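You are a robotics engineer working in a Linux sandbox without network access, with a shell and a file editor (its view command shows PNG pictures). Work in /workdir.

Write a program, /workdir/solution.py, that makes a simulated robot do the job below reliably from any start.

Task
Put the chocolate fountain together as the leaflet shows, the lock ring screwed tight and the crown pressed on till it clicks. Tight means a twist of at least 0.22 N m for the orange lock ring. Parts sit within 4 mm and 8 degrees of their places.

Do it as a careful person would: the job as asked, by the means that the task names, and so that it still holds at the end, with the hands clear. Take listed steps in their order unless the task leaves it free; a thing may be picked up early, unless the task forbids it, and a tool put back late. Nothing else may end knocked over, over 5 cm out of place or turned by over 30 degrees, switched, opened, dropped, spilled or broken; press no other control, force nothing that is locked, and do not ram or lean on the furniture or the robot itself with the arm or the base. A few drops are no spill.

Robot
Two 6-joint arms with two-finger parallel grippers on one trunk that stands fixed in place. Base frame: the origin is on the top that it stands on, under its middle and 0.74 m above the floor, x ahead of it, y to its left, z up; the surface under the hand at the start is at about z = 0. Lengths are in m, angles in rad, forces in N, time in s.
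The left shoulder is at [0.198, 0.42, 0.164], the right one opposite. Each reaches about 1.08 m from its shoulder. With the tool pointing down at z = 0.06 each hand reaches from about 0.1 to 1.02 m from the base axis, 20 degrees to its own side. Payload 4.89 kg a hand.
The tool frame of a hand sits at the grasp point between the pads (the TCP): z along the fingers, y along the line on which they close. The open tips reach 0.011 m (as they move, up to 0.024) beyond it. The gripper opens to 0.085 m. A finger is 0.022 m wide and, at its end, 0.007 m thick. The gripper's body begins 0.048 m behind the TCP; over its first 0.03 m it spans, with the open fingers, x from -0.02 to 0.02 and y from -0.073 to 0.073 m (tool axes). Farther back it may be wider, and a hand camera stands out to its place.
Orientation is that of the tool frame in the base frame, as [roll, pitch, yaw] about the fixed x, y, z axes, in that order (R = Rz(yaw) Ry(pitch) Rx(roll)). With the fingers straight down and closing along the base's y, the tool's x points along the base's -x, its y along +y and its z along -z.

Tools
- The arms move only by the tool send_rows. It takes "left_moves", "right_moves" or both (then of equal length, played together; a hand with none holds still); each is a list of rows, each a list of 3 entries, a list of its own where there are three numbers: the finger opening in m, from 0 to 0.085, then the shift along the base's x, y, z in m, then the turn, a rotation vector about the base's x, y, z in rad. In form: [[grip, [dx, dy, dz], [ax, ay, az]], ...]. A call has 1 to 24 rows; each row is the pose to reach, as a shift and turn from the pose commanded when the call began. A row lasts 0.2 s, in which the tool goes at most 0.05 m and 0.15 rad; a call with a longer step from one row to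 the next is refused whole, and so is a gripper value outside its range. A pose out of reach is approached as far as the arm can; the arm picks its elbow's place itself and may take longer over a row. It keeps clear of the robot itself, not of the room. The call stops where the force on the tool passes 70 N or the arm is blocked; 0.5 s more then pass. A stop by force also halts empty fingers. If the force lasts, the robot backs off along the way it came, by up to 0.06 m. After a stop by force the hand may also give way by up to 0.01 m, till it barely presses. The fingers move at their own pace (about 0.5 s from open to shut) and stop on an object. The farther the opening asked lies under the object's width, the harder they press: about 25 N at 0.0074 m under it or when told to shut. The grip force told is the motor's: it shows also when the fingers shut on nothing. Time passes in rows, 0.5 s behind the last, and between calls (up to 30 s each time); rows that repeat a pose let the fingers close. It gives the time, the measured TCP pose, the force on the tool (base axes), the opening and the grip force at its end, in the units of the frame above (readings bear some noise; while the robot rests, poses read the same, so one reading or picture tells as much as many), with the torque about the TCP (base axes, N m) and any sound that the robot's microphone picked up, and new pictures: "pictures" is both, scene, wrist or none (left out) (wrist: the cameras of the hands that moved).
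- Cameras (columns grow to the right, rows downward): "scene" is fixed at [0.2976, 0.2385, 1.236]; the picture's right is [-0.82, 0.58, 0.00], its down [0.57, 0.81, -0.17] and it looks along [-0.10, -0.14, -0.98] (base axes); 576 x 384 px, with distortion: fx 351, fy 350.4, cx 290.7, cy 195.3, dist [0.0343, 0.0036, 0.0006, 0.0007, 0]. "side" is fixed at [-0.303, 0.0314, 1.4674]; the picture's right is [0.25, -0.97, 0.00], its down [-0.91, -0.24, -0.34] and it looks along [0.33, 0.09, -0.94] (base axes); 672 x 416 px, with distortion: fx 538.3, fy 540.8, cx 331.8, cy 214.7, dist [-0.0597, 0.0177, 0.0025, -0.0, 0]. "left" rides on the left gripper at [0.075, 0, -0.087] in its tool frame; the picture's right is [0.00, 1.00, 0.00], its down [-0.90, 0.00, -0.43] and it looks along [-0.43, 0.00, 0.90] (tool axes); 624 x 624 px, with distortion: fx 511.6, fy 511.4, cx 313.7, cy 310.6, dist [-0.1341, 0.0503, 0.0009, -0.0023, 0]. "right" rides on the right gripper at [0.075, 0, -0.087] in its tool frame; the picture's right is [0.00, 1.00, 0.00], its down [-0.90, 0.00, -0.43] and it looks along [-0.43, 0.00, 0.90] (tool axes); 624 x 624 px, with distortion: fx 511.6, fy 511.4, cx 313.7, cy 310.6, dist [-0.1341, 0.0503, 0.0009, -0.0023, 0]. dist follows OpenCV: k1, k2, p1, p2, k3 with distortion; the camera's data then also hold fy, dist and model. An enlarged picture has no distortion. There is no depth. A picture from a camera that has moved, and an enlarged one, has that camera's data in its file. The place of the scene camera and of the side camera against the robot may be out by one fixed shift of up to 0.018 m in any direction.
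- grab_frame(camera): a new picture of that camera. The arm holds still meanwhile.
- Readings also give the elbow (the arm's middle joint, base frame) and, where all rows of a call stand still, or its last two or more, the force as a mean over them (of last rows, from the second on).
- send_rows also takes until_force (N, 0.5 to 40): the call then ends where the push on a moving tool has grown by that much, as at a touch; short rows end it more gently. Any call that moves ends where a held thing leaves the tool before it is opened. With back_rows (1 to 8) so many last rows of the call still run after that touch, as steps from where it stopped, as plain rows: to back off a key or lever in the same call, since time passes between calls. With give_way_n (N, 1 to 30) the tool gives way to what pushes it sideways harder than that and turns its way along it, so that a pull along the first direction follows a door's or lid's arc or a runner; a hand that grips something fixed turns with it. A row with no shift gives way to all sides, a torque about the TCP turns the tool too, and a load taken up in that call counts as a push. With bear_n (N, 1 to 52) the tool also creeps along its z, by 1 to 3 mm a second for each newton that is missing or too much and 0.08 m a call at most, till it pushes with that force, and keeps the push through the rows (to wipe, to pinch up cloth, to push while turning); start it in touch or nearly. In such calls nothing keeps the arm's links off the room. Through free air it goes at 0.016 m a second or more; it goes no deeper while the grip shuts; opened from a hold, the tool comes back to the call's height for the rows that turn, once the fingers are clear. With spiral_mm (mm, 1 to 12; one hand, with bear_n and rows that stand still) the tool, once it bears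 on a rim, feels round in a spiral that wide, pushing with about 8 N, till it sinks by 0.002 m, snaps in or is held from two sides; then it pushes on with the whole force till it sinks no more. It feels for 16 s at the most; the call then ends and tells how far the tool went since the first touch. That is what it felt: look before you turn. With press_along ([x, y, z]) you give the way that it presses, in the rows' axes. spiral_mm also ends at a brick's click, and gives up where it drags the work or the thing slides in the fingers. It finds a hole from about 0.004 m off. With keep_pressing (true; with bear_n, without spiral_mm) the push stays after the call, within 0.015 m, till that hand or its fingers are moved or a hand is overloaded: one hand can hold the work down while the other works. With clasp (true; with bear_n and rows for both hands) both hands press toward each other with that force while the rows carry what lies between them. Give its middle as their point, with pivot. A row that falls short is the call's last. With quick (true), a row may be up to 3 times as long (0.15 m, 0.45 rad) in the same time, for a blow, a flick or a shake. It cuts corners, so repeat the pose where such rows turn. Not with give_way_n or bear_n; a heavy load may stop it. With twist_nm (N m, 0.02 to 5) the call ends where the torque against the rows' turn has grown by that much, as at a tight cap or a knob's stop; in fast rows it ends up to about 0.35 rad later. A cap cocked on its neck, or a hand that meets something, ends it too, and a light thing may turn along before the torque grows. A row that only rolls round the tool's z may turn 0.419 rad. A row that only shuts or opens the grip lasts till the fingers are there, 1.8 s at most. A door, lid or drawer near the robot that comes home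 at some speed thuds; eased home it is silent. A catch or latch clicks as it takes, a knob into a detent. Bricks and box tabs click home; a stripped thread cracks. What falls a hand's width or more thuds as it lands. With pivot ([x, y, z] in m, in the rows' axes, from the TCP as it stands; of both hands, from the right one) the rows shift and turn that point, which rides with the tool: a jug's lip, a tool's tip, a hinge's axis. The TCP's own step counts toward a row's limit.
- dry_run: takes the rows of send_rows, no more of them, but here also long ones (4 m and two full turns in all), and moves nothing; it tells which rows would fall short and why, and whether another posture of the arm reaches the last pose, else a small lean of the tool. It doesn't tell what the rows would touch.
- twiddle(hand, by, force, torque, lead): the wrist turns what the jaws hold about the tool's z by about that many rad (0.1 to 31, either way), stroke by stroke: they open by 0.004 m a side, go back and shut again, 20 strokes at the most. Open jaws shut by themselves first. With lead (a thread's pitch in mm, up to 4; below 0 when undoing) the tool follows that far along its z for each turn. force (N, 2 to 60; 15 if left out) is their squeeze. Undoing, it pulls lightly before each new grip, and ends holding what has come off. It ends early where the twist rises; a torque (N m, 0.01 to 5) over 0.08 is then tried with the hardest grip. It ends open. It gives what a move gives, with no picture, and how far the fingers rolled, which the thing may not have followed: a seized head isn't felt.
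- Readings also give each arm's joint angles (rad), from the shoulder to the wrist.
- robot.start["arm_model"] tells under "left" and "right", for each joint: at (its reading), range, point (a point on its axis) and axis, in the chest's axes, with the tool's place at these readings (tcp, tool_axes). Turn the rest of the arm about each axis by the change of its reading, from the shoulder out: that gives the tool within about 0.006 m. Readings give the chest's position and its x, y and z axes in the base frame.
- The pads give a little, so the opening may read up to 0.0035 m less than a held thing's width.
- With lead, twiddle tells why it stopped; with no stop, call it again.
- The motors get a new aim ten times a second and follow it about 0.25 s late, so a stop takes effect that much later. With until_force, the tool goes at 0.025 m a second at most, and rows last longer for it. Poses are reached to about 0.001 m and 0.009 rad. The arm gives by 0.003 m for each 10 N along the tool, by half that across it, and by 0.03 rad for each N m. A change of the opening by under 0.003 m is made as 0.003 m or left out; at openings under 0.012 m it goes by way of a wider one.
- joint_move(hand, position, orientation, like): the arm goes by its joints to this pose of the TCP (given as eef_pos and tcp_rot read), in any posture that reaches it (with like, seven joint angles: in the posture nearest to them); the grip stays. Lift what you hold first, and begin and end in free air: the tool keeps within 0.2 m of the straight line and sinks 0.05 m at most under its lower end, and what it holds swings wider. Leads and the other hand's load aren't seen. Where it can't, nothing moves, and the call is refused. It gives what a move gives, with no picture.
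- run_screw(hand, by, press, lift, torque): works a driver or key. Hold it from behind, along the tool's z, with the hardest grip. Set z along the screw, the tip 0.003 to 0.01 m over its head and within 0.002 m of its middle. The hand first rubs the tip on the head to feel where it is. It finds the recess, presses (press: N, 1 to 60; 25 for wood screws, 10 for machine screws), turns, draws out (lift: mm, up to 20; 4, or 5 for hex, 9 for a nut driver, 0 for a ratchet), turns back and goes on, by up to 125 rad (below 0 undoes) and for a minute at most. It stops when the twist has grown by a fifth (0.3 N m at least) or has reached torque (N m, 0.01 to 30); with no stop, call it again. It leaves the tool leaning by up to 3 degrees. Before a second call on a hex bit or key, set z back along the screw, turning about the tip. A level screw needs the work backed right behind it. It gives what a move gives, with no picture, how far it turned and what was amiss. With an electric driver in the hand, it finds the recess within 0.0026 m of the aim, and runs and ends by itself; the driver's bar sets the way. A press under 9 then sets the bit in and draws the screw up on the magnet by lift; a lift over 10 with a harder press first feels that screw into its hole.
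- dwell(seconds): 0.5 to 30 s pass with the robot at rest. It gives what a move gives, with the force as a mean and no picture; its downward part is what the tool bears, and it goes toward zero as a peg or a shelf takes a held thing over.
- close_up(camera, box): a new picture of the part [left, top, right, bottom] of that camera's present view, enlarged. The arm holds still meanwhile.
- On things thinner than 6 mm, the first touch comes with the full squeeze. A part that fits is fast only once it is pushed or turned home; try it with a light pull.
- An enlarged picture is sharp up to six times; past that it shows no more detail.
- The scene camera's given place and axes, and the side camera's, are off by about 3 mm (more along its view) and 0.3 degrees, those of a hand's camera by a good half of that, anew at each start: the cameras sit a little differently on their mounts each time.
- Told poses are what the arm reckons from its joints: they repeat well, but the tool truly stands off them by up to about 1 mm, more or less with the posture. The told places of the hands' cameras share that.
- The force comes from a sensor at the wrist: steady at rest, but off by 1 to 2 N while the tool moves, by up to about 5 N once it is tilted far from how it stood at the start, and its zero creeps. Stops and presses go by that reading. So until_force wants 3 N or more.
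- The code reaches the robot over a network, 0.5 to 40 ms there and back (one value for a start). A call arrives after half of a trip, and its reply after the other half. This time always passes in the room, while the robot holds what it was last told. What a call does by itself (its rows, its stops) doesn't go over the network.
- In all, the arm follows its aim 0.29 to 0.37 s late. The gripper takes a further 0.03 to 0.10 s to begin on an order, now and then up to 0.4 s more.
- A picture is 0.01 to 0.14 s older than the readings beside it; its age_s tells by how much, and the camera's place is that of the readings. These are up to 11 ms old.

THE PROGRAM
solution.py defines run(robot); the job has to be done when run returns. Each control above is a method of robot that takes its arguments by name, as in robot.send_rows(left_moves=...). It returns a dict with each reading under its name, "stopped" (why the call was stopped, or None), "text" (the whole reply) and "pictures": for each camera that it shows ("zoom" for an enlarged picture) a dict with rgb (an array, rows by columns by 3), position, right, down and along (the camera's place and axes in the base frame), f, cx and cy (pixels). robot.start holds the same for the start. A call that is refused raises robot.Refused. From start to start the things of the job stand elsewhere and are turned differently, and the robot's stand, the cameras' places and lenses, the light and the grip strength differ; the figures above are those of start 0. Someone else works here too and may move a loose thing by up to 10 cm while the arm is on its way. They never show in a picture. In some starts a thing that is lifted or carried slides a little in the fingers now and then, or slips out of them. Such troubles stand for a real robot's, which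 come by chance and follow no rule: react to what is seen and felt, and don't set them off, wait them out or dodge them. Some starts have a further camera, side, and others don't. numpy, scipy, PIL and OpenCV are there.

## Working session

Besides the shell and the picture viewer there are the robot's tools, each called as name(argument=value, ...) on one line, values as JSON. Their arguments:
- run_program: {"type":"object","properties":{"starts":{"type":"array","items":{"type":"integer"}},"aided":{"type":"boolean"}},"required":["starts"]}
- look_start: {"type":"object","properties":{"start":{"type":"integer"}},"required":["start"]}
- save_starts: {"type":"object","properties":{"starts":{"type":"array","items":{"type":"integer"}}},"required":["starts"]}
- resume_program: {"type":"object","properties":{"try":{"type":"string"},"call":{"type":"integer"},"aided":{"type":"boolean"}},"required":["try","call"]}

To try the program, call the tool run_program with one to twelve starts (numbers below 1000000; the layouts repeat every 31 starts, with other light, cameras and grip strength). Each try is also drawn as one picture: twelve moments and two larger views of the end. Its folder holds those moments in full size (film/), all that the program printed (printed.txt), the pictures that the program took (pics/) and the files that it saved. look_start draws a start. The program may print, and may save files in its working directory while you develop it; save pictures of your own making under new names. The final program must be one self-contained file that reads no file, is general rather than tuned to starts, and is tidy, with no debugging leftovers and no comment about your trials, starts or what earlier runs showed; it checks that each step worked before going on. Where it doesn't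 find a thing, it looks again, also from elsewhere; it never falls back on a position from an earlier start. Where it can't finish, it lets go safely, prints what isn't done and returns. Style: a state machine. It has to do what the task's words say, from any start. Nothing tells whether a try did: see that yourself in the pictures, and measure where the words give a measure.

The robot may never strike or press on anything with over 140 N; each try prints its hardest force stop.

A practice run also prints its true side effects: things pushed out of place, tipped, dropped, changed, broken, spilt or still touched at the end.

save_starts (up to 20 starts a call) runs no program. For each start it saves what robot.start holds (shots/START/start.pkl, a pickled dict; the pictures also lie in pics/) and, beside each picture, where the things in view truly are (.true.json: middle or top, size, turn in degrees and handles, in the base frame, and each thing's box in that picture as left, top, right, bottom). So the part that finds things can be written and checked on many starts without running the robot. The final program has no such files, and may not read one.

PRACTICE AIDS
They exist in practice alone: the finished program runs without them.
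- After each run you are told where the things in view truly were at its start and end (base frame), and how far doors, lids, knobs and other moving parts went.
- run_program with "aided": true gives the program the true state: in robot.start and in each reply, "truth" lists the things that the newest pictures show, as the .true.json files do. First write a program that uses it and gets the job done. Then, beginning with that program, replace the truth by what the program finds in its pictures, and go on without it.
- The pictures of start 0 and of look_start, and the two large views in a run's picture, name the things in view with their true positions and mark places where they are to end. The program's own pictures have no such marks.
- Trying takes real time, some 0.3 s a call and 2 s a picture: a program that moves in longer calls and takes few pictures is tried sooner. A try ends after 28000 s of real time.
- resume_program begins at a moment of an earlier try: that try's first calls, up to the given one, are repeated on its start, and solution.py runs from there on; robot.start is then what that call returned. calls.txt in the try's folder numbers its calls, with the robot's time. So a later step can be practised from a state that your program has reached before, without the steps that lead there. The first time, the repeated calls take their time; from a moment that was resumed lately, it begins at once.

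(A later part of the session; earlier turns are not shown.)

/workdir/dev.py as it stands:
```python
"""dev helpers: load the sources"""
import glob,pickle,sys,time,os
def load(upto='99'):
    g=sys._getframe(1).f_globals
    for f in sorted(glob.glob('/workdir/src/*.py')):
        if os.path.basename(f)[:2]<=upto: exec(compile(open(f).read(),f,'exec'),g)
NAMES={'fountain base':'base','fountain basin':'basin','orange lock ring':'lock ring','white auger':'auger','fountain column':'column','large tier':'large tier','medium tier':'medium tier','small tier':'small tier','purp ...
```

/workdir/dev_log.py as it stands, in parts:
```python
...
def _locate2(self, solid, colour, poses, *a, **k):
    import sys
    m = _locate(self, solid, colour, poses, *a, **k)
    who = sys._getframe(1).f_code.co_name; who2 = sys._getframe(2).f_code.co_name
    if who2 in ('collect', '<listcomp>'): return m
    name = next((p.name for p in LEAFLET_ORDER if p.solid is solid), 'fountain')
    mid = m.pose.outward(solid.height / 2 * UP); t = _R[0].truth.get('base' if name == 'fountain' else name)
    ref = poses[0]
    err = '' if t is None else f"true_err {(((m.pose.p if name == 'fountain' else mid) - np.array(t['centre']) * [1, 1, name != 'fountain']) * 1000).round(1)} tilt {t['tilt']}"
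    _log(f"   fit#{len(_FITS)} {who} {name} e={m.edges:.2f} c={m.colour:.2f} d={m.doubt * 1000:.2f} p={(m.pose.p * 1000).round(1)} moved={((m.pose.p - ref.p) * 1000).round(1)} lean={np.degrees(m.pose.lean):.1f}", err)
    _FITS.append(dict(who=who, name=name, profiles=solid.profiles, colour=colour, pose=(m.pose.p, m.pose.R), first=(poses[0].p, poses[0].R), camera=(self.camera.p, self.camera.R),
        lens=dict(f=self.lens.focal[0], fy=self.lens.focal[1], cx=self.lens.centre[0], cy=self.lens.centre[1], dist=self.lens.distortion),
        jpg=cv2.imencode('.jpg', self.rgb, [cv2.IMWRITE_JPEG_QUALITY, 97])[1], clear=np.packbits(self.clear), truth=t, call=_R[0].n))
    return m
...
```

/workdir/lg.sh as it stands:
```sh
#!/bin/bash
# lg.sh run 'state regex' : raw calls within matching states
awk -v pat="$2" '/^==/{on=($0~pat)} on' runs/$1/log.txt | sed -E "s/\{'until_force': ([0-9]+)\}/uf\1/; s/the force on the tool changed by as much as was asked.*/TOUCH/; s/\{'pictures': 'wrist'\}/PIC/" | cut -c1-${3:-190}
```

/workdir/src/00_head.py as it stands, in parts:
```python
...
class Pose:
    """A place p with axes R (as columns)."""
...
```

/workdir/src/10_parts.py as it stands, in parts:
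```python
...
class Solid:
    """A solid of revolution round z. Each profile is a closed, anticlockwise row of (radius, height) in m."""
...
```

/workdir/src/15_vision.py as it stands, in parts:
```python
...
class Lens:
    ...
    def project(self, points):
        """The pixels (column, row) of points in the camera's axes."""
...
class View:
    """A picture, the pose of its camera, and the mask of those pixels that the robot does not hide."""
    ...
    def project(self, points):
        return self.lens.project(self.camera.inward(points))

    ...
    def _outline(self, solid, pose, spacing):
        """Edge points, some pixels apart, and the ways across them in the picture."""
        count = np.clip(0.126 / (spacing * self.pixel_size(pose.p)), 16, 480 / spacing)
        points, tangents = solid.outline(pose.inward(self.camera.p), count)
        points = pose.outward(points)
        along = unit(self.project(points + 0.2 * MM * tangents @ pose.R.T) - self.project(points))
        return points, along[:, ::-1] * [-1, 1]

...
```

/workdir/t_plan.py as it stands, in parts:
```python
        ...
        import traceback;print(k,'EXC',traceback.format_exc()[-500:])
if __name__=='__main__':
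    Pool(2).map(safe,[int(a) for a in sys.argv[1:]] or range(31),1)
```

```bash
cd /workdir
cat > show.py <<'E'
"""show.py run:idx ... -> m.png overlays of logged fits"""
from dev import *;load('60')
def getfit(run,i,_c={}):
    if run not in _c: _c[run]=pickle.load(open(f'runs/{run}/fits.pkl','rb'))
    f=_c[run][i];rgb=cv2.imdecode(f['jpg'],1)
    return f,View(Lens(dict(f['lens'],rgb=rgb)),Pose(*f['camera']),rgb,np.unpackbits(f['clear']).reshape(624,624)>0)
def draw(v,solid,pose,size=420,crop=True,label=''):
    im=v.rgb.copy();im[~v.clear]=im[~v.clear]*[.7,.7,1.]
    px=v.project(v._outline(solid,pose,4)[0]);ok=px[(px>0).all(1)&(px<624).all(1)]
    if crop and len(ok):
        c=(ok.max(0)+ok.min(0))/2;r=int(min(312,np.ptp(ok,axis=0).max()/2+25));x0,y0=np.clip(c-r,0,624-2*r).astype(int)
    else: r=312;x0=y0=0
    k=size/(2*r);im=cv2.resize(im[y0:y0+2*r,x0:x0+2*r],(size,size),interpolation=cv2.INTER_CUBIC)
    for p in (px-[x0,y0]+.5)*k-.5:
        if 0<=p[0]<size-1 and 0<=p[1]<size-1: im[int(p[1]+.5),int(p[0]+.5):int(p[0]+2.5)]=(255,0,0)
    cv2.putText(im,label,(3,14),0,.45,(255,255,0));return im
def sheet(ims,n=3):
    while len(ims)%n and len(ims)>n: ims.append(0*ims[0])
    cv2.imwrite('m.png',np.vstack([np.hstack(ims[i:i+n]) for i in range(0,len(ims),n)])[...,::-1])
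if __name__=='__main__':
    ims=[]
    for a in sys.argv[1:]:
        run,i=a.split(':');f,v=getfit(run,int(i.rstrip('f')));ims.append(draw(v,Solid(f['profiles']),Pose(*f['pose']),crop=i[-1]!='f',label=a))
    sheet(ims)
E
for r in 29 21 1 18; do echo "#### $r"; ./lg.sh 018_start$r '(approach|reach|align) column' 150| grep -v '^  [0-9]' | grep -v sight_; done; ./lg.sh 018_start29 '(approach|reach|align|insert) auger|reach basin' 170; ./lg.sh 018_start1 'insert column' 170
```

```text
#### 29
== approach column t=296.6 call=105 cpu=30 left tilt 9 gap 0.012 at [0.34  0.064 0.143] spot None
   fit#33 locate_resting column e=0.71 c=0.55 d=0.38 p=[343.2  62.6   5.9] moved=[-0.6  0.2  5.9] lean=0.6 true_err [-1.5  0.9  5.9] tilt 0
== reach column t=302.0 call=107 cpu=30 
   fit#34 locate_resting column e=0.85 c=0.28 d=0.23 p=[344.   62.4   0.1] moved=[ 0.8 -0.2  0.1] lean=0.1 true_err [0.1 0.6 0.1] tilt 0
PRINT column: it has moved
== approach column t=310.3 call=112 cpu=31 left tilt 0 gap 0.012 at [0.344 0.063 0.136] spot None
   fit#35 locate_resting column e=0.71 c=0.64 d=0.38 p=[343.6  62.3   5.9] moved=[-0.5 -0.1  5.9] lean=0.5 true_err [-1.   0.6  5.9] tilt 0
== reach column t=313.3 call=114 cpu=31 
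   fit#36 locate_resting column e=0.86 c=0.42 d=0.24 p=[344.   62.4   0.1] moved=[0.5 0.1 0.1] lean=0.2 true_err [0.1 0.6 0.1] tilt 0
PRINT column: it has moved
== approach column t=321.6 call=119 cpu=32 left tilt 0 gap 0.012 at [0.344 0.063 0.136] spot None
   fit#37 locate_resting column e=0.86 c=0.55 d=0.35 p=[344.1  62.2   0. ] moved=[ 0.1 -0.2  0. ] lean=0.1 true_err [0.1 0.3 0. ] tilt 0
== reach column t=324.1 call=121 cpu=32 
   fit#38 locate_resting column e=0.85 c=0.42 d=0.24 p=[343.7  62.1   0.1] moved=[-0.4 -0.1  0.1] lean=0.2 true_err [-0.2  0.3  0.1] tilt 0
== align column t=337.4 call=128 cpu=33 
   fit#39 measure_hold column e=0.85 c=0.38 d=0.28 p=[ 91.9 163.6 229.1] moved=[0.2 0.6 0.1] lean=0.0 true_err [-0.  -0.4  0.1] tilt 0
   fit#40 measure_hold column e=0.90 c=0.38 d=0.34 p=[ 92.  163.8 229.5] moved=[0.3 0.8 0.5] lean=0.1 true_err [-0.1 -0.1  0.5] tilt 0
#### 21
== approach column t=307.3 call=100 cpu=27 right tilt 9 gap 0.012 at [ 0.471 -0.075  0.143] spot None
   fit#33 locate_resting column e=0.88 c=0.36 d=0.34 p=[471.5 -72.    6. ] moved=[-1.1 -0.6  6. ] lean=0.1 true_err [ 0.5 -0.1 -0. ] tilt 0
== reach column t=311.8 call=102 cpu=27 
   fit#34 locate_resting column e=0.46 c=0.42 d=0.31 p=[473.1 -70.9   0.2] moved=[1.6 1.1 0.2] lean=0.9 true_err [ 2.4  2.1 -5.8] tilt 0
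PRINT column: it is not where it was
== approach column t=329.6 call=111 cpu=30 right tilt 9 gap 0.012 at [ 0.47  -0.075  0.143] spot None
   fit#36 locate_resting column e=0.87 c=0.36 d=0.34 p=[471.6 -72.3   6. ] moved=[ 0.  -0.4  6. ] lean=0.1 true_err [ 0.5 -0.4 -0. ] tilt 0
== reach column t=333.1 call=113 cpu=30 
   fit#37 locate_resting column e=0.43 c=0.39 d=0.31 p=[473.  -71.    0.2] moved=[1.4 1.3 0.2] lean=0.8 true_err [ 2.3  1.9 -5.8] tilt 0
PRINT column: it is not where it was
== approach column t=350.6 call=122 cpu=33 right tilt 9 gap 0.012 at [ 0.47  -0.075  0.143] spot None
   fit#39 locate_resting column e=0.88 c=0.35 d=0.34 p=[471.4 -72.2   6. ] moved=[-0.6 -0.4  6. ] lean=0.1 true_err [ 0.3 -0.2 -0. ] tilt 0
== reach column t=354.0 call=124 cpu=33 
   fit#40 locate_resting column e=0.85 c=0.46 d=0.24 p=[471.8 -72.4   5.9] moved=[ 0.3 -0.2  5.9] lean=0.1 true_err [ 0.7 -0.3 -0.1] tilt 0
== align column t=367.8 call=131 cpu=34 
   fit#41 measure_hold column e=0.88 c=0.54 d=0.25 p=[456.  135.  229.2] moved=[-0.2 -0.1  0.1] lean=0.2 true_err [ 0.1 -0.2  0.2] tilt 0
   fit#42 measure_hold column e=0.89 c=0.54 d=0.32 p=[455.9 135.  229.1] moved=[-0.2 -0.1  0.1] lean=0.2 true_err [ 0.1 -0.2  0.1] tilt 0
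#### 1
== approach column t=285.6 call=93 cpu=26 right tilt 0 gap 0.012 at [ 0.258 -0.24   0.136] spot None
   fit#29 locate_resting column e=0.68 c=0.61 d=0.38 p=[ 258.7 -238.9    5.9] moved=[0.8 0.9 5.9] lean=0.4 true_err [-0.8 -1.1  5.9] tilt 0
== reach column t=291.1 call=95 cpu=26 
   fit#30 locate_resting column e=0.90 c=0.43 d=0.24 p=[ 259.7 -238.7   -0.1] moved=[ 1.   0.2 -0.1] lean=0.1 true_err [ 0.8 -0.8 -0.1] tilt 0
PRINT column: it has moved
== approach column t=299.3 call=100 cpu=27 right tilt 9 gap 0.012 at [ 0.256 -0.24   0.137] spot None
   fit#31 locate_resting column e=0.89 c=0.57 d=0.34 p=[ 259.6 -238.1   -0. ] moved=[-0.1  0.6 -0. ] lean=0.2 true_err [ 0.6 -0.4 -0. ] tilt 0
== reach column t=302.4 call=102 cpu=27 
   fit#32 locate_resting column e=0.87 c=0.36 d=0.23 p=[ 259.4 -238.3   -0.1] moved=[-0.2 -0.1 -0.1] lean=0.1 true_err [ 0.5 -0.4 -0.1] tilt 0
== align column t=316.4 call=109 cpu=27 
   fit#33 measure_hold column e=0.59 c=0.42 d=0.31 p=[247.4 114.7 227.4] moved=[ 0.4 -0.3 -1. ] lean=0.4 true_err [0.  0.4 0.4] tilt 0
   fit#34 measure_hold column e=0.90 c=0.44 d=0.34 p=[247.5 114.8 226.5] moved=[ 0.5 -0.2 -1.8] lean=0.2 true_err [ 0.5  0.6 -0.5] tilt 0
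== align column t=336.8 call=118 cpu=28 
   fit#36 measure_hold column e=0.46 c=0.44 d=0.34 p=[245.7 114.5 228.6] moved=[-0.4 -0.7 -0.5] lean=0.2 true_err [ 0.9 -0.3  4.6] tilt 1
   fit#37 measure_hold column e=0.89 c=0.47 d=0.38 p=[246.4 115.7 223.3] moved=[ 0.3  0.5 -5.8] lean=0.6 true_err [ 1.1  0.  -0.7] tilt 1
#### 18
== approach column t=281.8 call=93 cpu=28 right tilt 60 gap 0.012 at [ 0.546 -0.393  0.027] spot [0.5 0.  0. ]
   fit#30 locate_resting column e=0.79 c=0.96 d=0.25 p=[ 511.4 -321.3   25.2] moved=[-4.  -1.  -0.3] lean=95.4 true_err [ 0.   0.5 -0.5] tilt 95
== reach column t=287.7 call=95 cpu=28 
   fit#31 locate_resting column e=0.76 c=0.82 d=0.13 p=[ 511.6 -321.4   25.1] moved=[-4.1 -2.1 -0.3] lean=95.4 true_err [ 0.2  0.3 -0.5] tilt 95
== approach column t=315.5 call=108 cpu=30 right tilt 9 gap 0.012 at [ 0.503 -0.003  0.137] spot None
   fit#34 locate_resting column e=0.88 c=0.66 d=0.34 p=[501.3  -1.2  -0.1] moved=[ 0.6 -1.3 -0.1] lean=0.1 true_err [ 0.2 -1.4 -0.1] tilt 0
== reach column t=319.9 call=110 cpu=30 
   fit#35 locate_resting column e=0.87 c=0.60 d=0.24 p=[501.3  -1.3  -0.2] moved=[-0.  -0.1 -0.2] lean=0.1 true_err [ 0.2 -1.4 -0.2] tilt 0
== approach column t=339.7 call=121 cpu=32 right tilt 9 gap 0.012 at [ 0.511 -0.     0.137] spot None
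   fit#37 locate_resting column e=0.89 c=0.62 d=0.34 p=[510.2   3.9  -0.1] moved=[ 0.1  0.3 -0.1] lean=0.2 true_err [ 0.1 -0.3 -0.1] tilt 0
== reach column t=343.1 call=123 cpu=33 
   fit#38 locate_resting column e=0.87 c=0.53 d=0.24 p=[510.    3.6  -0.2] moved=[-0.1 -0.3 -0.2] lean=0.1 true_err [-0.  -0.5 -0.2] tilt 0
== align column t=355.9 call=130 cpu=33 
   fit#39 measure_hold column e=0.81 c=0.59 d=0.28 p=[322.4  70.4 229. ] moved=[-0.3 -0.  -0.4] lean=0.1 true_err [-0.5 -0.7 -1. ] tilt 0
   fit#40 measure_hold column e=0.93 c=0.59 d=0.34 p=[322.6  70.5 229. ] moved=[-0.2  0.1 -0.4] lean=0.2 true_err [-0.6 -0.7 -1. ] tilt 0
== reach basin t=77.4 call=23 cpu=18 
  24 t=79.2  l5 [72,[1.4,0.5,-52.8]]  -> [330.1,460.0,63.2] [3.138,-0.153,-1.571] F[-0.3,0.0,0.4] M[0.01,-0.05,0.02] w0.0723 g0.0  
  25 t=81.0  l9 [72,[-0.4,0.3,-32.0]] uf5 -> [329.9,460.1,48.0] [3.14,-0.161,-1.573] F[-0.1,0.6,1.6] M[-0.02,-0.07,-0.01] w0.0723 g0.1 stopped in row 7 (left hand): TOUCH
PRINT basin: the fingers touched something on their way down
== reach basin t=100.2 call=35 cpu=21 
  36 t=101.9  l5 [72,[-0.7,-1.8,-52.6]]  -> [365.8,500.5,63.1] [3.14,-0.157,-1.307] F[-0.4,0.2,1.2] M[0.0,-0.07,0.01] w0.0723 g0.1  
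  37 t=104.4  l9 [72,[-0.1,-0.3,-31.8]] uf5 -> [365.5,500.4,31.2] [3.14,-0.157,-1.307] F[-0.1,0.2,1.0] M[0.01,-0.02,-0.01] w0.0723 g0.1  
  38 t=105.2  l1 [72,[0.0,0.0,0.0]] PIC -> [365.7,500.4,31.4] [3.14,-0.157,-1.307] F[-0.4,0.2,1.0] M[0.0,-0.08,0.01] w0.0723 g0.0  
   fit#7 locate_resting basin e=0.87 c=0.95 d=0.07 p=[366.6 496.9   0.7] moved=[ 0.1 -0.1  0.7] lean=0.0 true_err [-0.4 -0.1  0.2] tilt 0
== approach auger t=240.7 call=76 cpu=26 left tilt 9 gap 0.012 at [ 0.408 -0.116  0.165] spot None
  77 t=245.3  l15 [34,[365.9,-322.8,-17.4]]  -> [407.4,-115.4,249.6] [3.14,0.159,2.62] F[-0.3,1.1,1.4] M[-0.12,-0.05,-0.02] w0.0336 g0.1  {'hardest press of base, trunk o
  78 t=246.2  l1 [34,[0.0,0.0,0.0]] PIC -> [407.3,-115.4,249.9] [3.142,0.161,2.62] F[-0.4,1.0,1.4] M[-0.12,-0.07,-0.02] w0.0336 g0.1  {'hardest press of base, trunk or ar
   fit#21 locate_resting auger e=0.72 c=0.97 d=0.61 p=[ 408.9 -114.6    6. ] moved=[-1.9  3.1  0. ] lean=0.2 true_err [-0.9 -0.4 -0.5] tilt 0
== reach auger t=246.2 call=78 cpu=26 
  79 t=247.9  l5 [34,[-1.3,3.1,-53.2]]  -> [405.7,-112.4,196.0] [3.136,0.154,2.62] F[-0.5,0.7,2.2] M[-0.07,-0.07,-0.02] w0.0336 g0.0  {'hardest press of base, trunk or ar
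  80 t=250.3  l9 [34,[0.3,0.1,-31.3]] uf5 -> [406.2,-112.6,165.8] [-3.134,0.155,2.621] F[-0.1,1.4,1.6] M[-0.19,-0.02,-0.02] w0.0336 g0.1  {'hardest press of base, trunk o
  81 t=251.2  l1 [34,[0.0,0.0,0.0]] PIC -> [406.1,-112.6,165.8] [-3.134,0.155,2.621] F[0.0,1.2,1.6] M[-0.15,-0.01,-0.01] w0.0336 g0.1  {'hardest press of base, trunk or a
   fit#22 locate_resting auger e=0.67 c=0.98 d=0.52 p=[ 408.9 -113.9    6. ] moved=[-0.   0.7  0. ] lean=0.2 true_err [-0.9  0.3 -0.5] tilt 0
== align auger t=260.4 call=85 cpu=26 
  86 t=261.3  l1 [0,[0.0,0.0,0.0]] PIC -> [37.5,152.8,272.2] [3.14,0.157,2.354] F[0.5,1.0,1.2] M[-0.11,0.05,-0.02] w0.0096 g41.3  {'hardest press of base, trunk or arm so
   fit#23 measure_hold auger e=0.61 c=0.14 d=0.40 p=[ 41.  150.1 112.1] moved=[ 0.8 -0.3 -0.2] lean=0.4 true_err [ 0.5  0.3 -0.4] tilt 0
   fit#24 measure_hold auger e=0.80 c=0.19 d=1.18 p=[ 43.3 148.  116. ] moved=[ 3.1 -2.5  3.7] lean=3.2 true_err [0.2 0.9 3.4] tilt 0
   fit#25 sight_fountain fountain e=0.86 c=0.89 d=0.23 p=[ 75.2 172.9   0.1] moved=[-0.4  1.2  0.1] lean=0.0 true_err [ 1.2 -0.1  0.1] tilt 0
== insert auger t=261.3 call=86 cpu=27 
  87 t=263.9  l7 [0,[38.3,19.0,-17.8]]  -> [75.6,172.0,254.7] [3.14,0.108,2.353] F[-0.4,0.9,1.3] M[-0.1,-0.08,0.01] w0.0096 g40.9  {'hardest press of base, trunk or arm s
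  88 t=266.7  l11 [0,[0.2,-0.2,-35.3]] uf5 -> [76.0,171.2,219.2] [3.138,0.1,2.353] F[-0.5,0.7,1.1] M[-0.16,-0.09,0.0] w0.0096 g40.4  {'hardest press of base, trunk or arm
  89 t=268.2  l8 [0,[-0.2,0.6,-6.0]] uf4 -> [76.1,171.9,217.8] [-3.138,0.101,2.354] F[0.3,0.8,1.3] M[-0.19,-0.16,0.0] w0.0096 g40.5 stopped in row 5 (left hand): TOUCH
PRINT auger: it stuck 3 mm above its seat
== align auger t=271.5 call=91 cpu=27 
  92 t=272.3  l1 [0,[0.0,0.0,0.0]] PIC -> [39.9,150.8,268.8] [-3.138,0.105,2.355] F[0.0,1.1,0.5] M[-0.14,-0.02,-0.01] w0.0096 g40.7  {'hardest press of base, trunk or arm
   fit#26 measure_hold auger e=0.72 c=0.14 d=0.40 p=[ 38.8 151.4 112.3] moved=[-0.5  0.2 -0.2] lean=0.2 true_err [-1.   1.6  3.8] tilt 2
   fit#27 measure_hold auger e=0.61 c=0.27 d=1.34 p=[ 44.1 145.2 111.4] moved=[ 4.7 -6.  -1.1] lean=6.0 true_err [-0.8  1.4  2.4] tilt 2
   fit#28 sight_fountain fountain e=0.87 c=0.90 d=0.23 p=[ 75.  172.7   0.1] moved=[-0.2 -0.2  0.1] lean=0.0 true_err [ 1.  -0.3  0.1] tilt 0
== insert auger t=272.3 call=92 cpu=28 
  93 t=274.9  l7 [0,[35.7,20.8,-14.3]]  -> [76.1,170.9,255.1] [3.138,0.108,2.361] F[-0.2,1.3,1.0] M[-0.16,-0.03,-0.01] w0.0096 g41.0  {'hardest press of base, trunk or ar
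  94 t=277.7  l11 [0,[-0.5,0.7,-35.6]] uf5 -> [75.8,171.4,218.7] [3.138,0.105,2.354] F[-0.6,1.1,1.7] M[-0.11,-0.03,0.0] w0.0096 g41.1  {'hardest press of base, trunk or a
  95 t=279.4  l7 [0,[-0.2,0.2,-5.4]] uf4 -> [75.7,171.7,218.0] [3.138,0.105,2.354] F[-0.3,1.4,1.4] M[-0.16,-0.04,-0.02] w0.0096 g41.1 stopped in row 6 (left hand): TOUCH
PRINT auger: it stuck 3 mm above its seat
== align auger t=282.7 call=97 cpu=28 
  98 t=283.5  l1 [0,[0.0,0.0,0.0]] PIC -> [40.9,150.4,268.2] [-3.138,0.11,2.355] F[0.4,1.4,0.9] M[-0.17,0.05,-0.02] w0.0096 g40.8  {'hardest press of base, trunk or arm s
   fit#29 measure_hold auger e=0.74 c=0.11 d=0.40 p=[ 39.9 150.8 111.6] moved=[-0.5  0.4 -0. ] lean=0.3 true_err [-1.9  2.1  3.1] tilt 2
   fit#30 measure_hold auger e=0.81 c=0.20 d=1.23 p=[ 40.  150.6 109.1] moved=[-0.3  0.1 -2.6] lean=1.0 true_err [-0.7  0.9  0.6] tilt 2
   fit#31 sight_fountain fountain e=0.88 c=0.90 d=0.22 p=[ 74.7 173.    0. ] moved=[-0.3  0.3  0. ] lean=0.0 true_err [0.7 0.  0. ] tilt 0
== insert auger t=283.5 call=98 cpu=28 
  99 t=285.9  l6 [0,[32.1,23.8,-11.1]]  -> [73.2,174.3,257.1] [3.133,0.126,2.353] F[-0.7,1.5,0.9] M[-0.19,-0.1,-0.01] w0.0096 g40.9  {'hardest press of base, trunk or arm
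  100 t=288.7  l11 [0,[-0.2,-0.1,-35.0]] uf5 -> [72.7,174.1,222.7] [-3.14,0.129,2.355] F[-0.3,0.6,1.6] M[-0.03,-0.08,-0.01] w0.0096 g41.1  {'hardest press of base, trunk 
  101 t=291.0  l8 [0,[0.2,0.1,-6.8]] uf4 -> [72.6,173.4,217.7] [3.138,0.128,2.353] F[0.2,0.4,1.8] M[-0.03,-0.02,-0.01] w0.0096 g41.0 stopped in row 8 (left hand): TOUCH
  102 t=292.2  l2 [34,[0.0,0.0,0.0]]  -> [73.4,173.7,217.7] [3.138,0.128,2.353] F[-0.6,0.9,1.0] M[-0.11,-0.11,-0.01] w0.0345 g0.0  {'hardest press of base, trunk or arm s
  103 t=294.1  l6 [34,[0.0,0.0,60.0]]  -> [73.1,174.6,278.1] [3.138,0.128,2.353] F[0.0,0.4,0.2] M[-0.06,-0.02,-0.02] w0.0345 g0.0  {'hardest press of base, trunk or arm s
== insert column t=317.2 call=110 cpu=28 
  111 t=319.5  r5 [0,[-10.2,-16.8,-11.5]]  -> [235.4,95.8,355.8] [-3.135,0.152,-2.096] F[0.3,-1.2,-1.9] M[0.17,0.03,0.02] w0.0237 g43.3  
  112 t=321.6  r7 [0,[-0.2,-0.5,-18.5]] uf5 -> [235.2,95.8,337.4] [-3.142,0.159,-2.096] F[-0.5,-0.7,-0.8] M[0.07,-0.09,-0.02] w0.0237 g42.5  
  113 t=324.2  r10 [0,[-1.0,-0.4,-28.1]] uf5 -> [233.6,94.9,308.8] [-3.142,0.159,-2.096] F[0.4,-0.5,-1.9] M[0.06,0.03,0.02] w0.0237 g42.6  
  114 t=327.6  r14 [0,[0.3,0.2,-45.8]] uf5 -> [234.5,95.4,263.5] [-3.142,0.159,-2.096] F[-0.2,0.0,-1.5] M[0.01,-0.06,-0.01] w0.0237 g42.3  
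  115 t=331.1  r14 [0,[-0.3,-0.0,-46.2]] uf5 -> [234.2,95.0,218.0] [-3.134,0.152,-2.096] F[0.5,-0.1,1.3] M[0.02,0.04,0.0] w0.0237 g43.0  
  116 t=332.3  r8 [0,[-0.0,0.4,-6.9]] uf4 -> [234.3,95.0,218.0] [-3.137,0.152,-2.096] F[0.4,0.2,0.9] M[-0.01,0.03,-0.01] w0.0237 g42.8 stopped in row 3 (right hand): TOUC
PRINT column: it stuck 6 mm above its seat
== insert column t=337.6 call=119 cpu=29 
  120 t=339.9  r5 [0,[-8.1,-17.6,-8.2]]  -> [236.2,95.7,361.5] [-3.136,0.15,-2.087] F[0.0,0.0,-1.0] M[-0.01,-0.01,0.01] w0.0237 g43.6  
  121 t=342.0  r7 [0,[-0.3,-0.5,-18.4]] uf5 -> [236.2,95.3,343.1] [3.141,0.145,-2.098] F[0.2,-0.1,-1.0] M[-0.01,0.03,-0.01] w0.0237 g43.0  
  122 t=344.6  r10 [0,[-1.4,0.1,-28.0]] uf5 -> [234.7,95.3,315.2] [3.141,0.145,-2.098] F[0.4,-0.8,-1.6] M[0.1,0.04,0.0] w0.0237 g42.8  
  123 t=348.0  r14 [0,[0.1,0.0,-46.1]] uf5 -> [234.7,95.3,268.8] [3.141,0.145,-2.098] F[0.0,-0.4,-1.2] M[0.04,-0.02,0.0] w0.0237 g42.9  
  124 t=351.5  r14 [0,[0.1,0.1,-45.7]] uf5 -> [235.0,95.4,223.4] [-3.136,0.15,-2.096] F[0.4,-0.2,-0.9] M[0.01,0.05,0.01] w0.0237 g43.1  
  125 t=353.7  r8 [0,[-0.2,-0.0,-6.5]] uf4 -> [234.7,95.5,217.9] [-3.138,0.147,-2.096] F[1.7,-0.8,2.3] M[0.09,-0.07,0.02] w0.0237 g42.5  
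  126 t=354.9  r2 [48,[0.0,0.0,0.0]]  -> [234.8,95.3,216.8] [-3.138,0.147,-2.096] F[0.0,-0.9,0.1] M[0.1,-0.02,0.0] w0.0481 g0.0  
  127 t=356.8  r6 [48,[0.0,0.0,60.0]]  -> [234.6,94.9,277.3] [-3.138,0.147,-2.096] F[1.1,-0.6,-0.6] M[0.08,0.14,0.0] w0.0481 g0.1  
```

```bash
cd /workdir && for r in runs/01[78]*; do echo $r; grep -m1 -B3 hardest $r/log.txt | cut -c1-420; grep -o "hardest[^}]*" $r/log.txt | uniq -c | cut -c1-250; grep -c '!!' $r/log.txt; done
```

```text
runs/017_start15
0
runs/018_start1
0
runs/018_start10
0
runs/018_start18
0
runs/018_start21
0
runs/018_start26
0
runs/018_start29
  57 t=146.9  l7 [0,[0.0,0.0,35.0]]  -> [155.3,517.1,60.1] [-3.136,-0.736,-2.36] F[-2.3,-1.7,-1.4] M[0.06,-0.12,0.08] w0.0531 g40.2  
  58 t=148.5  l5 [0,[0.1,0.6,50.1]]  -> [155.5,517.9,110.0] [-3.136,-0.736,-2.36] F[-1.7,-1.8,-1.6] M[0.06,-0.02,0.04] w0.0531 g40.5  
== carry lock ring t=148.5 call=58 cpu=24 
  59 t=152.9  l17 [0,[4.4,-368.8,26.8]]  -> [159.6,149.1,136.5] [-3.138,-0.731,2.879] F[-1.7,-2.1,-3.3] M[0.26,0.23,-0.12] w0.0531 g40.4  {'the left upper arm leant on something, up to 37 N': '', 'hardest press of base, trunk or arm so far': '36 N'}
     13 hardest press of base, trunk or arm so far': '36 N'
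      1 hardest press of base, trunk or arm so far': '36 N', 'fingers rolled': 12.549, 'strokes': 7
    155 hardest press of base, trunk or arm so far': '36 N'
0
```

```bash
cd /workdir && ls && wc -l src/*.py && cat build.sh && cat src/00_head.py src/10_parts.py
```

```text
__pycache__
allT.pkl
build.sh
data
det.pkl
dev.py
dev_flag.py
dev_log.py
dev_noise.py
dev_survey.py
dev_views.py
edges.py
ex1.py
ex2.py
ex3.py
ex4.py
ex5.py
ex6.py
fake.py
kin0.py
lay0.png
lay1.png
layouts.py
lg.sh
m.png
m2.png
meas.py
mont.py
pics
pr.sh
runs
shots
show.py
show_truth.py
solution.py
src
start0
t_bundle.py
t_det.py
t_detplot.py
t_fake.py
t_plan.py
t_prof.py
t_reach.py
xlib.py
  110 src/00_head.py
  157 src/10_parts.py
  233 src/15_vision.py
  146 src/20_robot_model.py
  131 src/30_room.py
  180 src/40_arm.py
  195 src/50_table.py
   82 src/55_search.py
  163 src/60_grips.py
   79 src/70_measure.py
  305 src/80_assembly.py
 1781 total
#!/bin/bash
# build.sh [extra files...] : src/*.py + extras -> solution.py
cd /workdir; cat src/*.py "$@" > solution.py; python3 -m pyflakes solution.py 2>/dev/null; python3 -c "import ast;ast.parse(open('solution.py').read())"; wc -l solution.py
"""Puts the chocolate fountain together as its leaflet shows.

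The hand cameras find the parts and measure them by fitting their outlines. A model of both arms and of the
room chooses grips and paths. Force, sound and a further look check each step. The job itself is the state
machine `Assembly` at the end of this file. Lengths are in m and angles in rad, unless marked as mm.
"""
from collections import Counter
from dataclasses import dataclass, field, replace
from functools import cached_property

import cv2
import numpy as np
from scipy.spatial.transform import Rotation, Slerp

MM = 0.001
UP = np.array([0.0, 0.0, 1.0])


# ---------------------------------------------------------------------------------------------------- geometry

def length(v):
    return np.linalg.norm(v, axis=-1)


def unit(v):
    return v / np.maximum(length(v), 1e-12)[..., None]


def dot(a, b):
    return np.sum(a * b, axis=-1)


def flat(v):
    """A point or a direction without its height."""
    return np.array([v[0], v[1], 0.0])


def turn(rotvec):
    return Rotation.from_rotvec(rotvec).as_matrix()


def rotvec_of(matrix):
    return Rotation.from_matrix(matrix).as_rotvec()


def circle(count):
    """Unit vectors spread evenly round the z axis."""
    angle = 2 * np.pi * (np.arange(count) + 0.5) / count
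    return np.stack([np.cos(angle), np.sin(angle), 0 * angle], axis=1)


def square(reach, pitch):
    """A level grid of points round the origin."""
    steps = np.arange(pitch / 2 - reach, reach, pitch)
    return np.array([(x, y, 0.0) for x in steps for y in steps])


def segment_distance(points, starts, ends):
    """Distances (..., points, segments) from points (..., points, 3) to segments (..., segments, 3)."""
    run = (ends - starts)[..., None, :, :]
    offset = points[..., :, None, :] - starts[..., None, :, :]
    share = np.clip(dot(offset, run) / (dot(run, run) + 1e-12), 0, 1)
    return length(offset - share[..., None] * run)


@dataclass
class Pose:
    """A place p with axes R (as columns)."""
    p: np.ndarray
    R: np.ndarray = field(default_factory=lambda: np.eye(3))

    @staticmethod
    def along(p, axis):
        """The pose at p whose z lies along the axis."""
        hinge = np.cross(UP, axis)
        angle = np.arctan2(length(hinge), axis[2])
        return Pose(np.array(p, float), turn(angle * (unit(hinge) if length(hinge) > 1e-9 else np.eye(3)[0])))

    @property
    def axis(self):
        return self.R[:, 2]

    @property
    def lean(self):
        return float(np.arccos(np.clip(self.R[2, 2], -1, 1)))

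    def outward(self, local):
        return self.p + np.asarray(local) @ self.R.T

    def inward(self, points):
        return (np.asarray(points) - self.p) @ self.R

    def carry(self, local):
        """Where a pose given in this one's axes is."""
        return Pose(self.outward(local.p), self.R @ local.R)

    def relate(self, other):
        """Another pose in this one's axes."""
        return Pose(self.inward(other.p), self.R.T @ other.R)

    def shifted(self, shift):
        return Pose(self.p + shift, self.R)

    def raised(self, height):
        return self.shifted(height * UP)


def tool_axes(yaw, tilt=0.0):
    """Fingers down, the camera trailing behind the heading. A negative tilt brings it over the fingertips."""
    return turn(yaw * UP) @ turn([0.0, -tilt, 0.0]) @ np.diag([-1.0, 1.0, -1.0])


# --------------------------------------------------------------------------------------------------- the parts

class Solid:
    """A solid of revolution round z. Each profile is a closed, anticlockwise row of (radius, height) in m."""

    GRAIN = 0.2 * MM
    CREASE = np.cos(np.radians(24))

    def __init__(self, profiles):
        self.profiles = profiles
        self.corners = np.vstack(profiles)
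        self.runs = np.vstack([np.roll(profile, -1, axis=0) - profile for profile in profiles])
        self.normals = unit(self.runs[:, ::-1] * [1, -1])
        runs_before = np.vstack([profile - np.roll(profile, 1, axis=0) for profile in profiles])
        self.normals_before = unit(runs_before[:, ::-1] * [1, -1])
        self.radius, self.height = self.corners.max(axis=0)
        self.raster = np.zeros((int(self.height / self.GRAIN) + 4, int(self.radius / self.GRAIN) + 4), np.uint8)
        for profile in profiles:
            cv2.fillPoly(self.raster, [np.round(profile / self.GRAIN + [0, 1]).astype(np.int32)], 1)

    @property
    def slender(self):
        return self.height > 2 * self.radius

    @cached_property
    def steps(self):
        """Radii and heights of a few cylinders, standing on its foot, that cover it."""
        levels = np.array([0, 0.25, 0.45, 0.6, 1]) * self.height
        radii = [np.flatnonzero(self.raster[int(level / self.GRAIN):].any(axis=0)).max() * self.GRAIN for level in levels[:-1]]
        return list(dict(zip(radii, levels[1:])).items())

    def lying(self, heading):
        """Its pose when it lies on the table with its middle over the origin and its top toward the heading."""
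        dips = np.radians(np.arange(0, 10, 0.1))
        offsets = self.corners - [0, 0.45 * self.height]
        heights = (offsets @ [np.cos(dips), np.sin(dips)]).max(axis=0)
        dip = dips[heights.argmin()]
        axis = np.cos(dip) * heading - np.sin(dip) * UP
        return Pose.along(heights.min() * UP - 0.45 * self.height * axis, axis)

    def blocks(self, eye, points):
        """Does the solid lie between the eye and each of the points? All are in the solid's own axes."""
        middle = self.height / 2 * UP
        ball = np.hypot(self.radius, self.height / 2)
        rays = unit(eye - points)
        nearest = dot(middle - points, rays)
        first = np.maximum(nearest - ball, 0.0)
        steps = np.minimum(first[:, None] + np.arange(0, 2 * ball, 0.8 * MM), length(eye - points)[:, None])
        x, y, z = (points[:, [i]] + steps * rays[:, [i]] for i in range(3))
        rows = np.clip(z / self.GRAIN + 1.5, 0, self.raster.shape[0] - 1).astype(int)
        columns = np.minimum(np.hypot(x, y) / self.GRAIN + 0.5, self.raster.shape[1] - 1).astype(int)
        return self.raster[rows, columns].any(axis=1)

    def _round_samples(self, eye, spots, count):
        """Points round the circles through (radius, height) spots: the spots' indices and the outward ways."""
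        counts = (count * np.sqrt(spots[:, 0] / 0.02)).astype(int) // 2 * 2
        facing = turn(np.arctan2(eye[1], eye[0]) * UP)
        return np.repeat(np.arange(len(spots)), counts), np.vstack([circle(n) for n in counts]) @ facing.T

    @staticmethod
    def _in_space(pairs, outward):
        return pairs[:, :1] * outward + pairs[:, 1:] * UP

    def outline(self, eye, count):
        """Points and tangents of the edges that show from the eye, about count of them round a 20 mm circle."""
        index, outward = self._round_samples(eye, self.corners, count)
        points = self._in_space(self.corners[index], outward)
        after, before = (self._in_space(normals[index], outward) for normals in (self.normals, self.normals_before))
        lit = [dot(normal, eye - points) > 0 for normal in (after, before)]
        shows = (lit[0] != lit[1]) | (lit[0] & (dot(after, before) < self.CREASE))
        creases = points[shows], np.cross(UP, outward[shows]), unit(after + before)[shows]

        counts = np.round(length(self.runs) * count / 0.126).astype(int) * (np.abs(self.normals[:, 0]) > 0.3)
        index = np.repeat(np.arange(len(counts)), counts)
        share = np.concatenate([(np.arange(n) + 0.5) / max(n, 1) for n in counts])
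        spots = self.corners[index] + share[:, None] * self.runs[index]
        slope = self.normals[index, 1] / self.normals[index, 0]
        cosine = (spots[:, 0] - slope * (eye[2] - spots[:, 1])) / (length(eye[:2]) + 1e-9)
        grazed = np.tile(np.flatnonzero(np.abs(cosine) < 0.97), 2)
        angle = np.arctan2(eye[1], eye[0]) + np.arccos(cosine[grazed]) * np.repeat([1, -1], len(grazed) // 2)
        outward = np.stack([np.cos(angle), np.sin(angle), 0 * angle], axis=1)
        limbs = [self._in_space(pairs, outward)
                 for pairs in (spots[grazed], unit(self.runs)[index[grazed]], self.normals[index[grazed]])]

        points, tangents, normals = (np.vstack(both) for both in zip(creases, limbs))
        free = ~self.blocks(eye, points + 0.5 * MM * normals)
        return points[free], tangents[free]

    def surface(self, eye):
        """Points on the faces that show from the eye."""
        counts = np.round(length(self.runs) / (5 * MM) + 0.15).astype(int)
        face = np.repeat(np.arange(len(counts)), counts)
        share = np.concatenate([(np.arange(n) + 0.5) / max(n, 1) for n in counts])
        spots = self.corners[face] + share[:, None] * self.runs[face]
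        index, outward = self._round_samples(eye, spots, 14)
        points, normals = (self._in_space(pairs[index], outward) for pairs in (spots, self.normals[face]))
        facing = dot(normals, unit(eye - points)) > 0.35
        return points[facing][~self.blocks(eye, (points + 0.5 * MM * normals)[facing])]


@dataclass(eq=False)
class Part:
    """A part of the fountain. Heights are counted from its own foot, except for seat."""
    name: str
    colour: str
    solid: Solid
    seat: float                 # the height of its foot above the table once it is fitted
    grip_width: float = 0.0
    grip_low: float = 0.0       # the fingertips go down to here
    mouth: float = 0.0          # the height of its foot above the table when it first meets the fountain

    @property
    def floors(self):
        """The heights at which it can stand when loose."""
        return {"auger": [BLOCK_FLOOR], "column": [0.0, BLOCK_FLOOR]}.get(self.name, [0.0])


def make_part(name, colour, profile, *sizes):
    """A part from figures in mm."""
    return Part(name, colour, Solid([np.array(profile, float) * MM]), *(size * MM for size in sizes))


def tier_profile(bore, skirt, top):
    """A collar with a domed skirt round it."""
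    collar, dome = bore + 4.7, top - 14
    curve = [(collar + (skirt - collar) * share, dome * (1 - share ** 2.7)) for share in np.linspace(1, 0, 9)]
    lining = [(r - 1.5, z - 1.5) for r, z in curve[-2:0:-1]] + [(skirt - 2, 0)]
    return curve + [(collar, top - 0.6), (collar - 0.6, top), (bore, top), (bore, top - 16.5)] + lining


BASE = make_part("base", "dark", [
    (0, 0), (74.8, 0), (71.8, 49.8), (20, 55), (20, 90.8), (18.9, 92), (17.3, 92), (16.4, 91), (16.4, 72), (5.4, 72),
    (5.4, 58), (0, 58)], 0)
BASIN = make_part("basin", "steel", [
    (21, 0), (76, 0), (85, 31.1), (82.8, 31.1), (76.6, 6.2), (24, 2), (24, 22), (20.4, 22)], 55, 48, 8, 92)
RING = make_part("lock ring", "orange", [(20.4, 0), (26.5, 0), (26.5, 14), (20.4, 14)], 77, 53.7, 2.5, 92)
AUGER = make_part("auger", "white", [
    (0, 0), (4, 0), (4, 24), (7.8, 26), (7.8, 126), (5, 129), (5, 151), (0, 151)], 58, 10, 133, 92)
COLUMN = make_part("column", "steel", [
    (8.5, 0), (15.8, 0), (16, 20), (21, 20), (21, 48), (18, 51), (18, 80), (15, 83), (15, 108), (12, 111), (12, 132),
    (10.8, 132.3), (10, 142), (8.5, 142)], 72, 23.5, 112, 209)
LARGE_TIER = make_part("large tier", "steel", tier_profile(18.3, 65.8, 36), 102, 45.6, 24, 214)
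MEDIUM_TIER = make_part("medium tier", "steel", tier_profile(15.3, 52.9, 33), 138, 39.6, 21, 214)
SMALL_TIER = make_part("small tier", "steel", tier_profile(12.3, 40.8, 30), 169, 33.6, 18, 214)
CROWN = make_part("crown", "purple", [
    (11, 0), (15.9, 0), (15.6, 11), (20.4, 24), (18.4, 24), (12.6, 12), (10.9, 8)], 204, 41.3, 3, 214)

BLOCK_FLOOR = 6 * MM        # the floor of the drying block's holes
LEAFLET_ORDER = [BASE, BASIN, RING, AUGER, COLUMN, LARGE_TIER, MEDIUM_TIER, SMALL_TIER, CROWN]


def stacked(parts):
    """The fountain that parts make when they sit in their places."""
    solid = Solid([profile + [0, part.seat] for part in parts for profile in part.solid.profiles])
    return Part("fountain", parts[:2][-1].colour, solid, 0.0)
```

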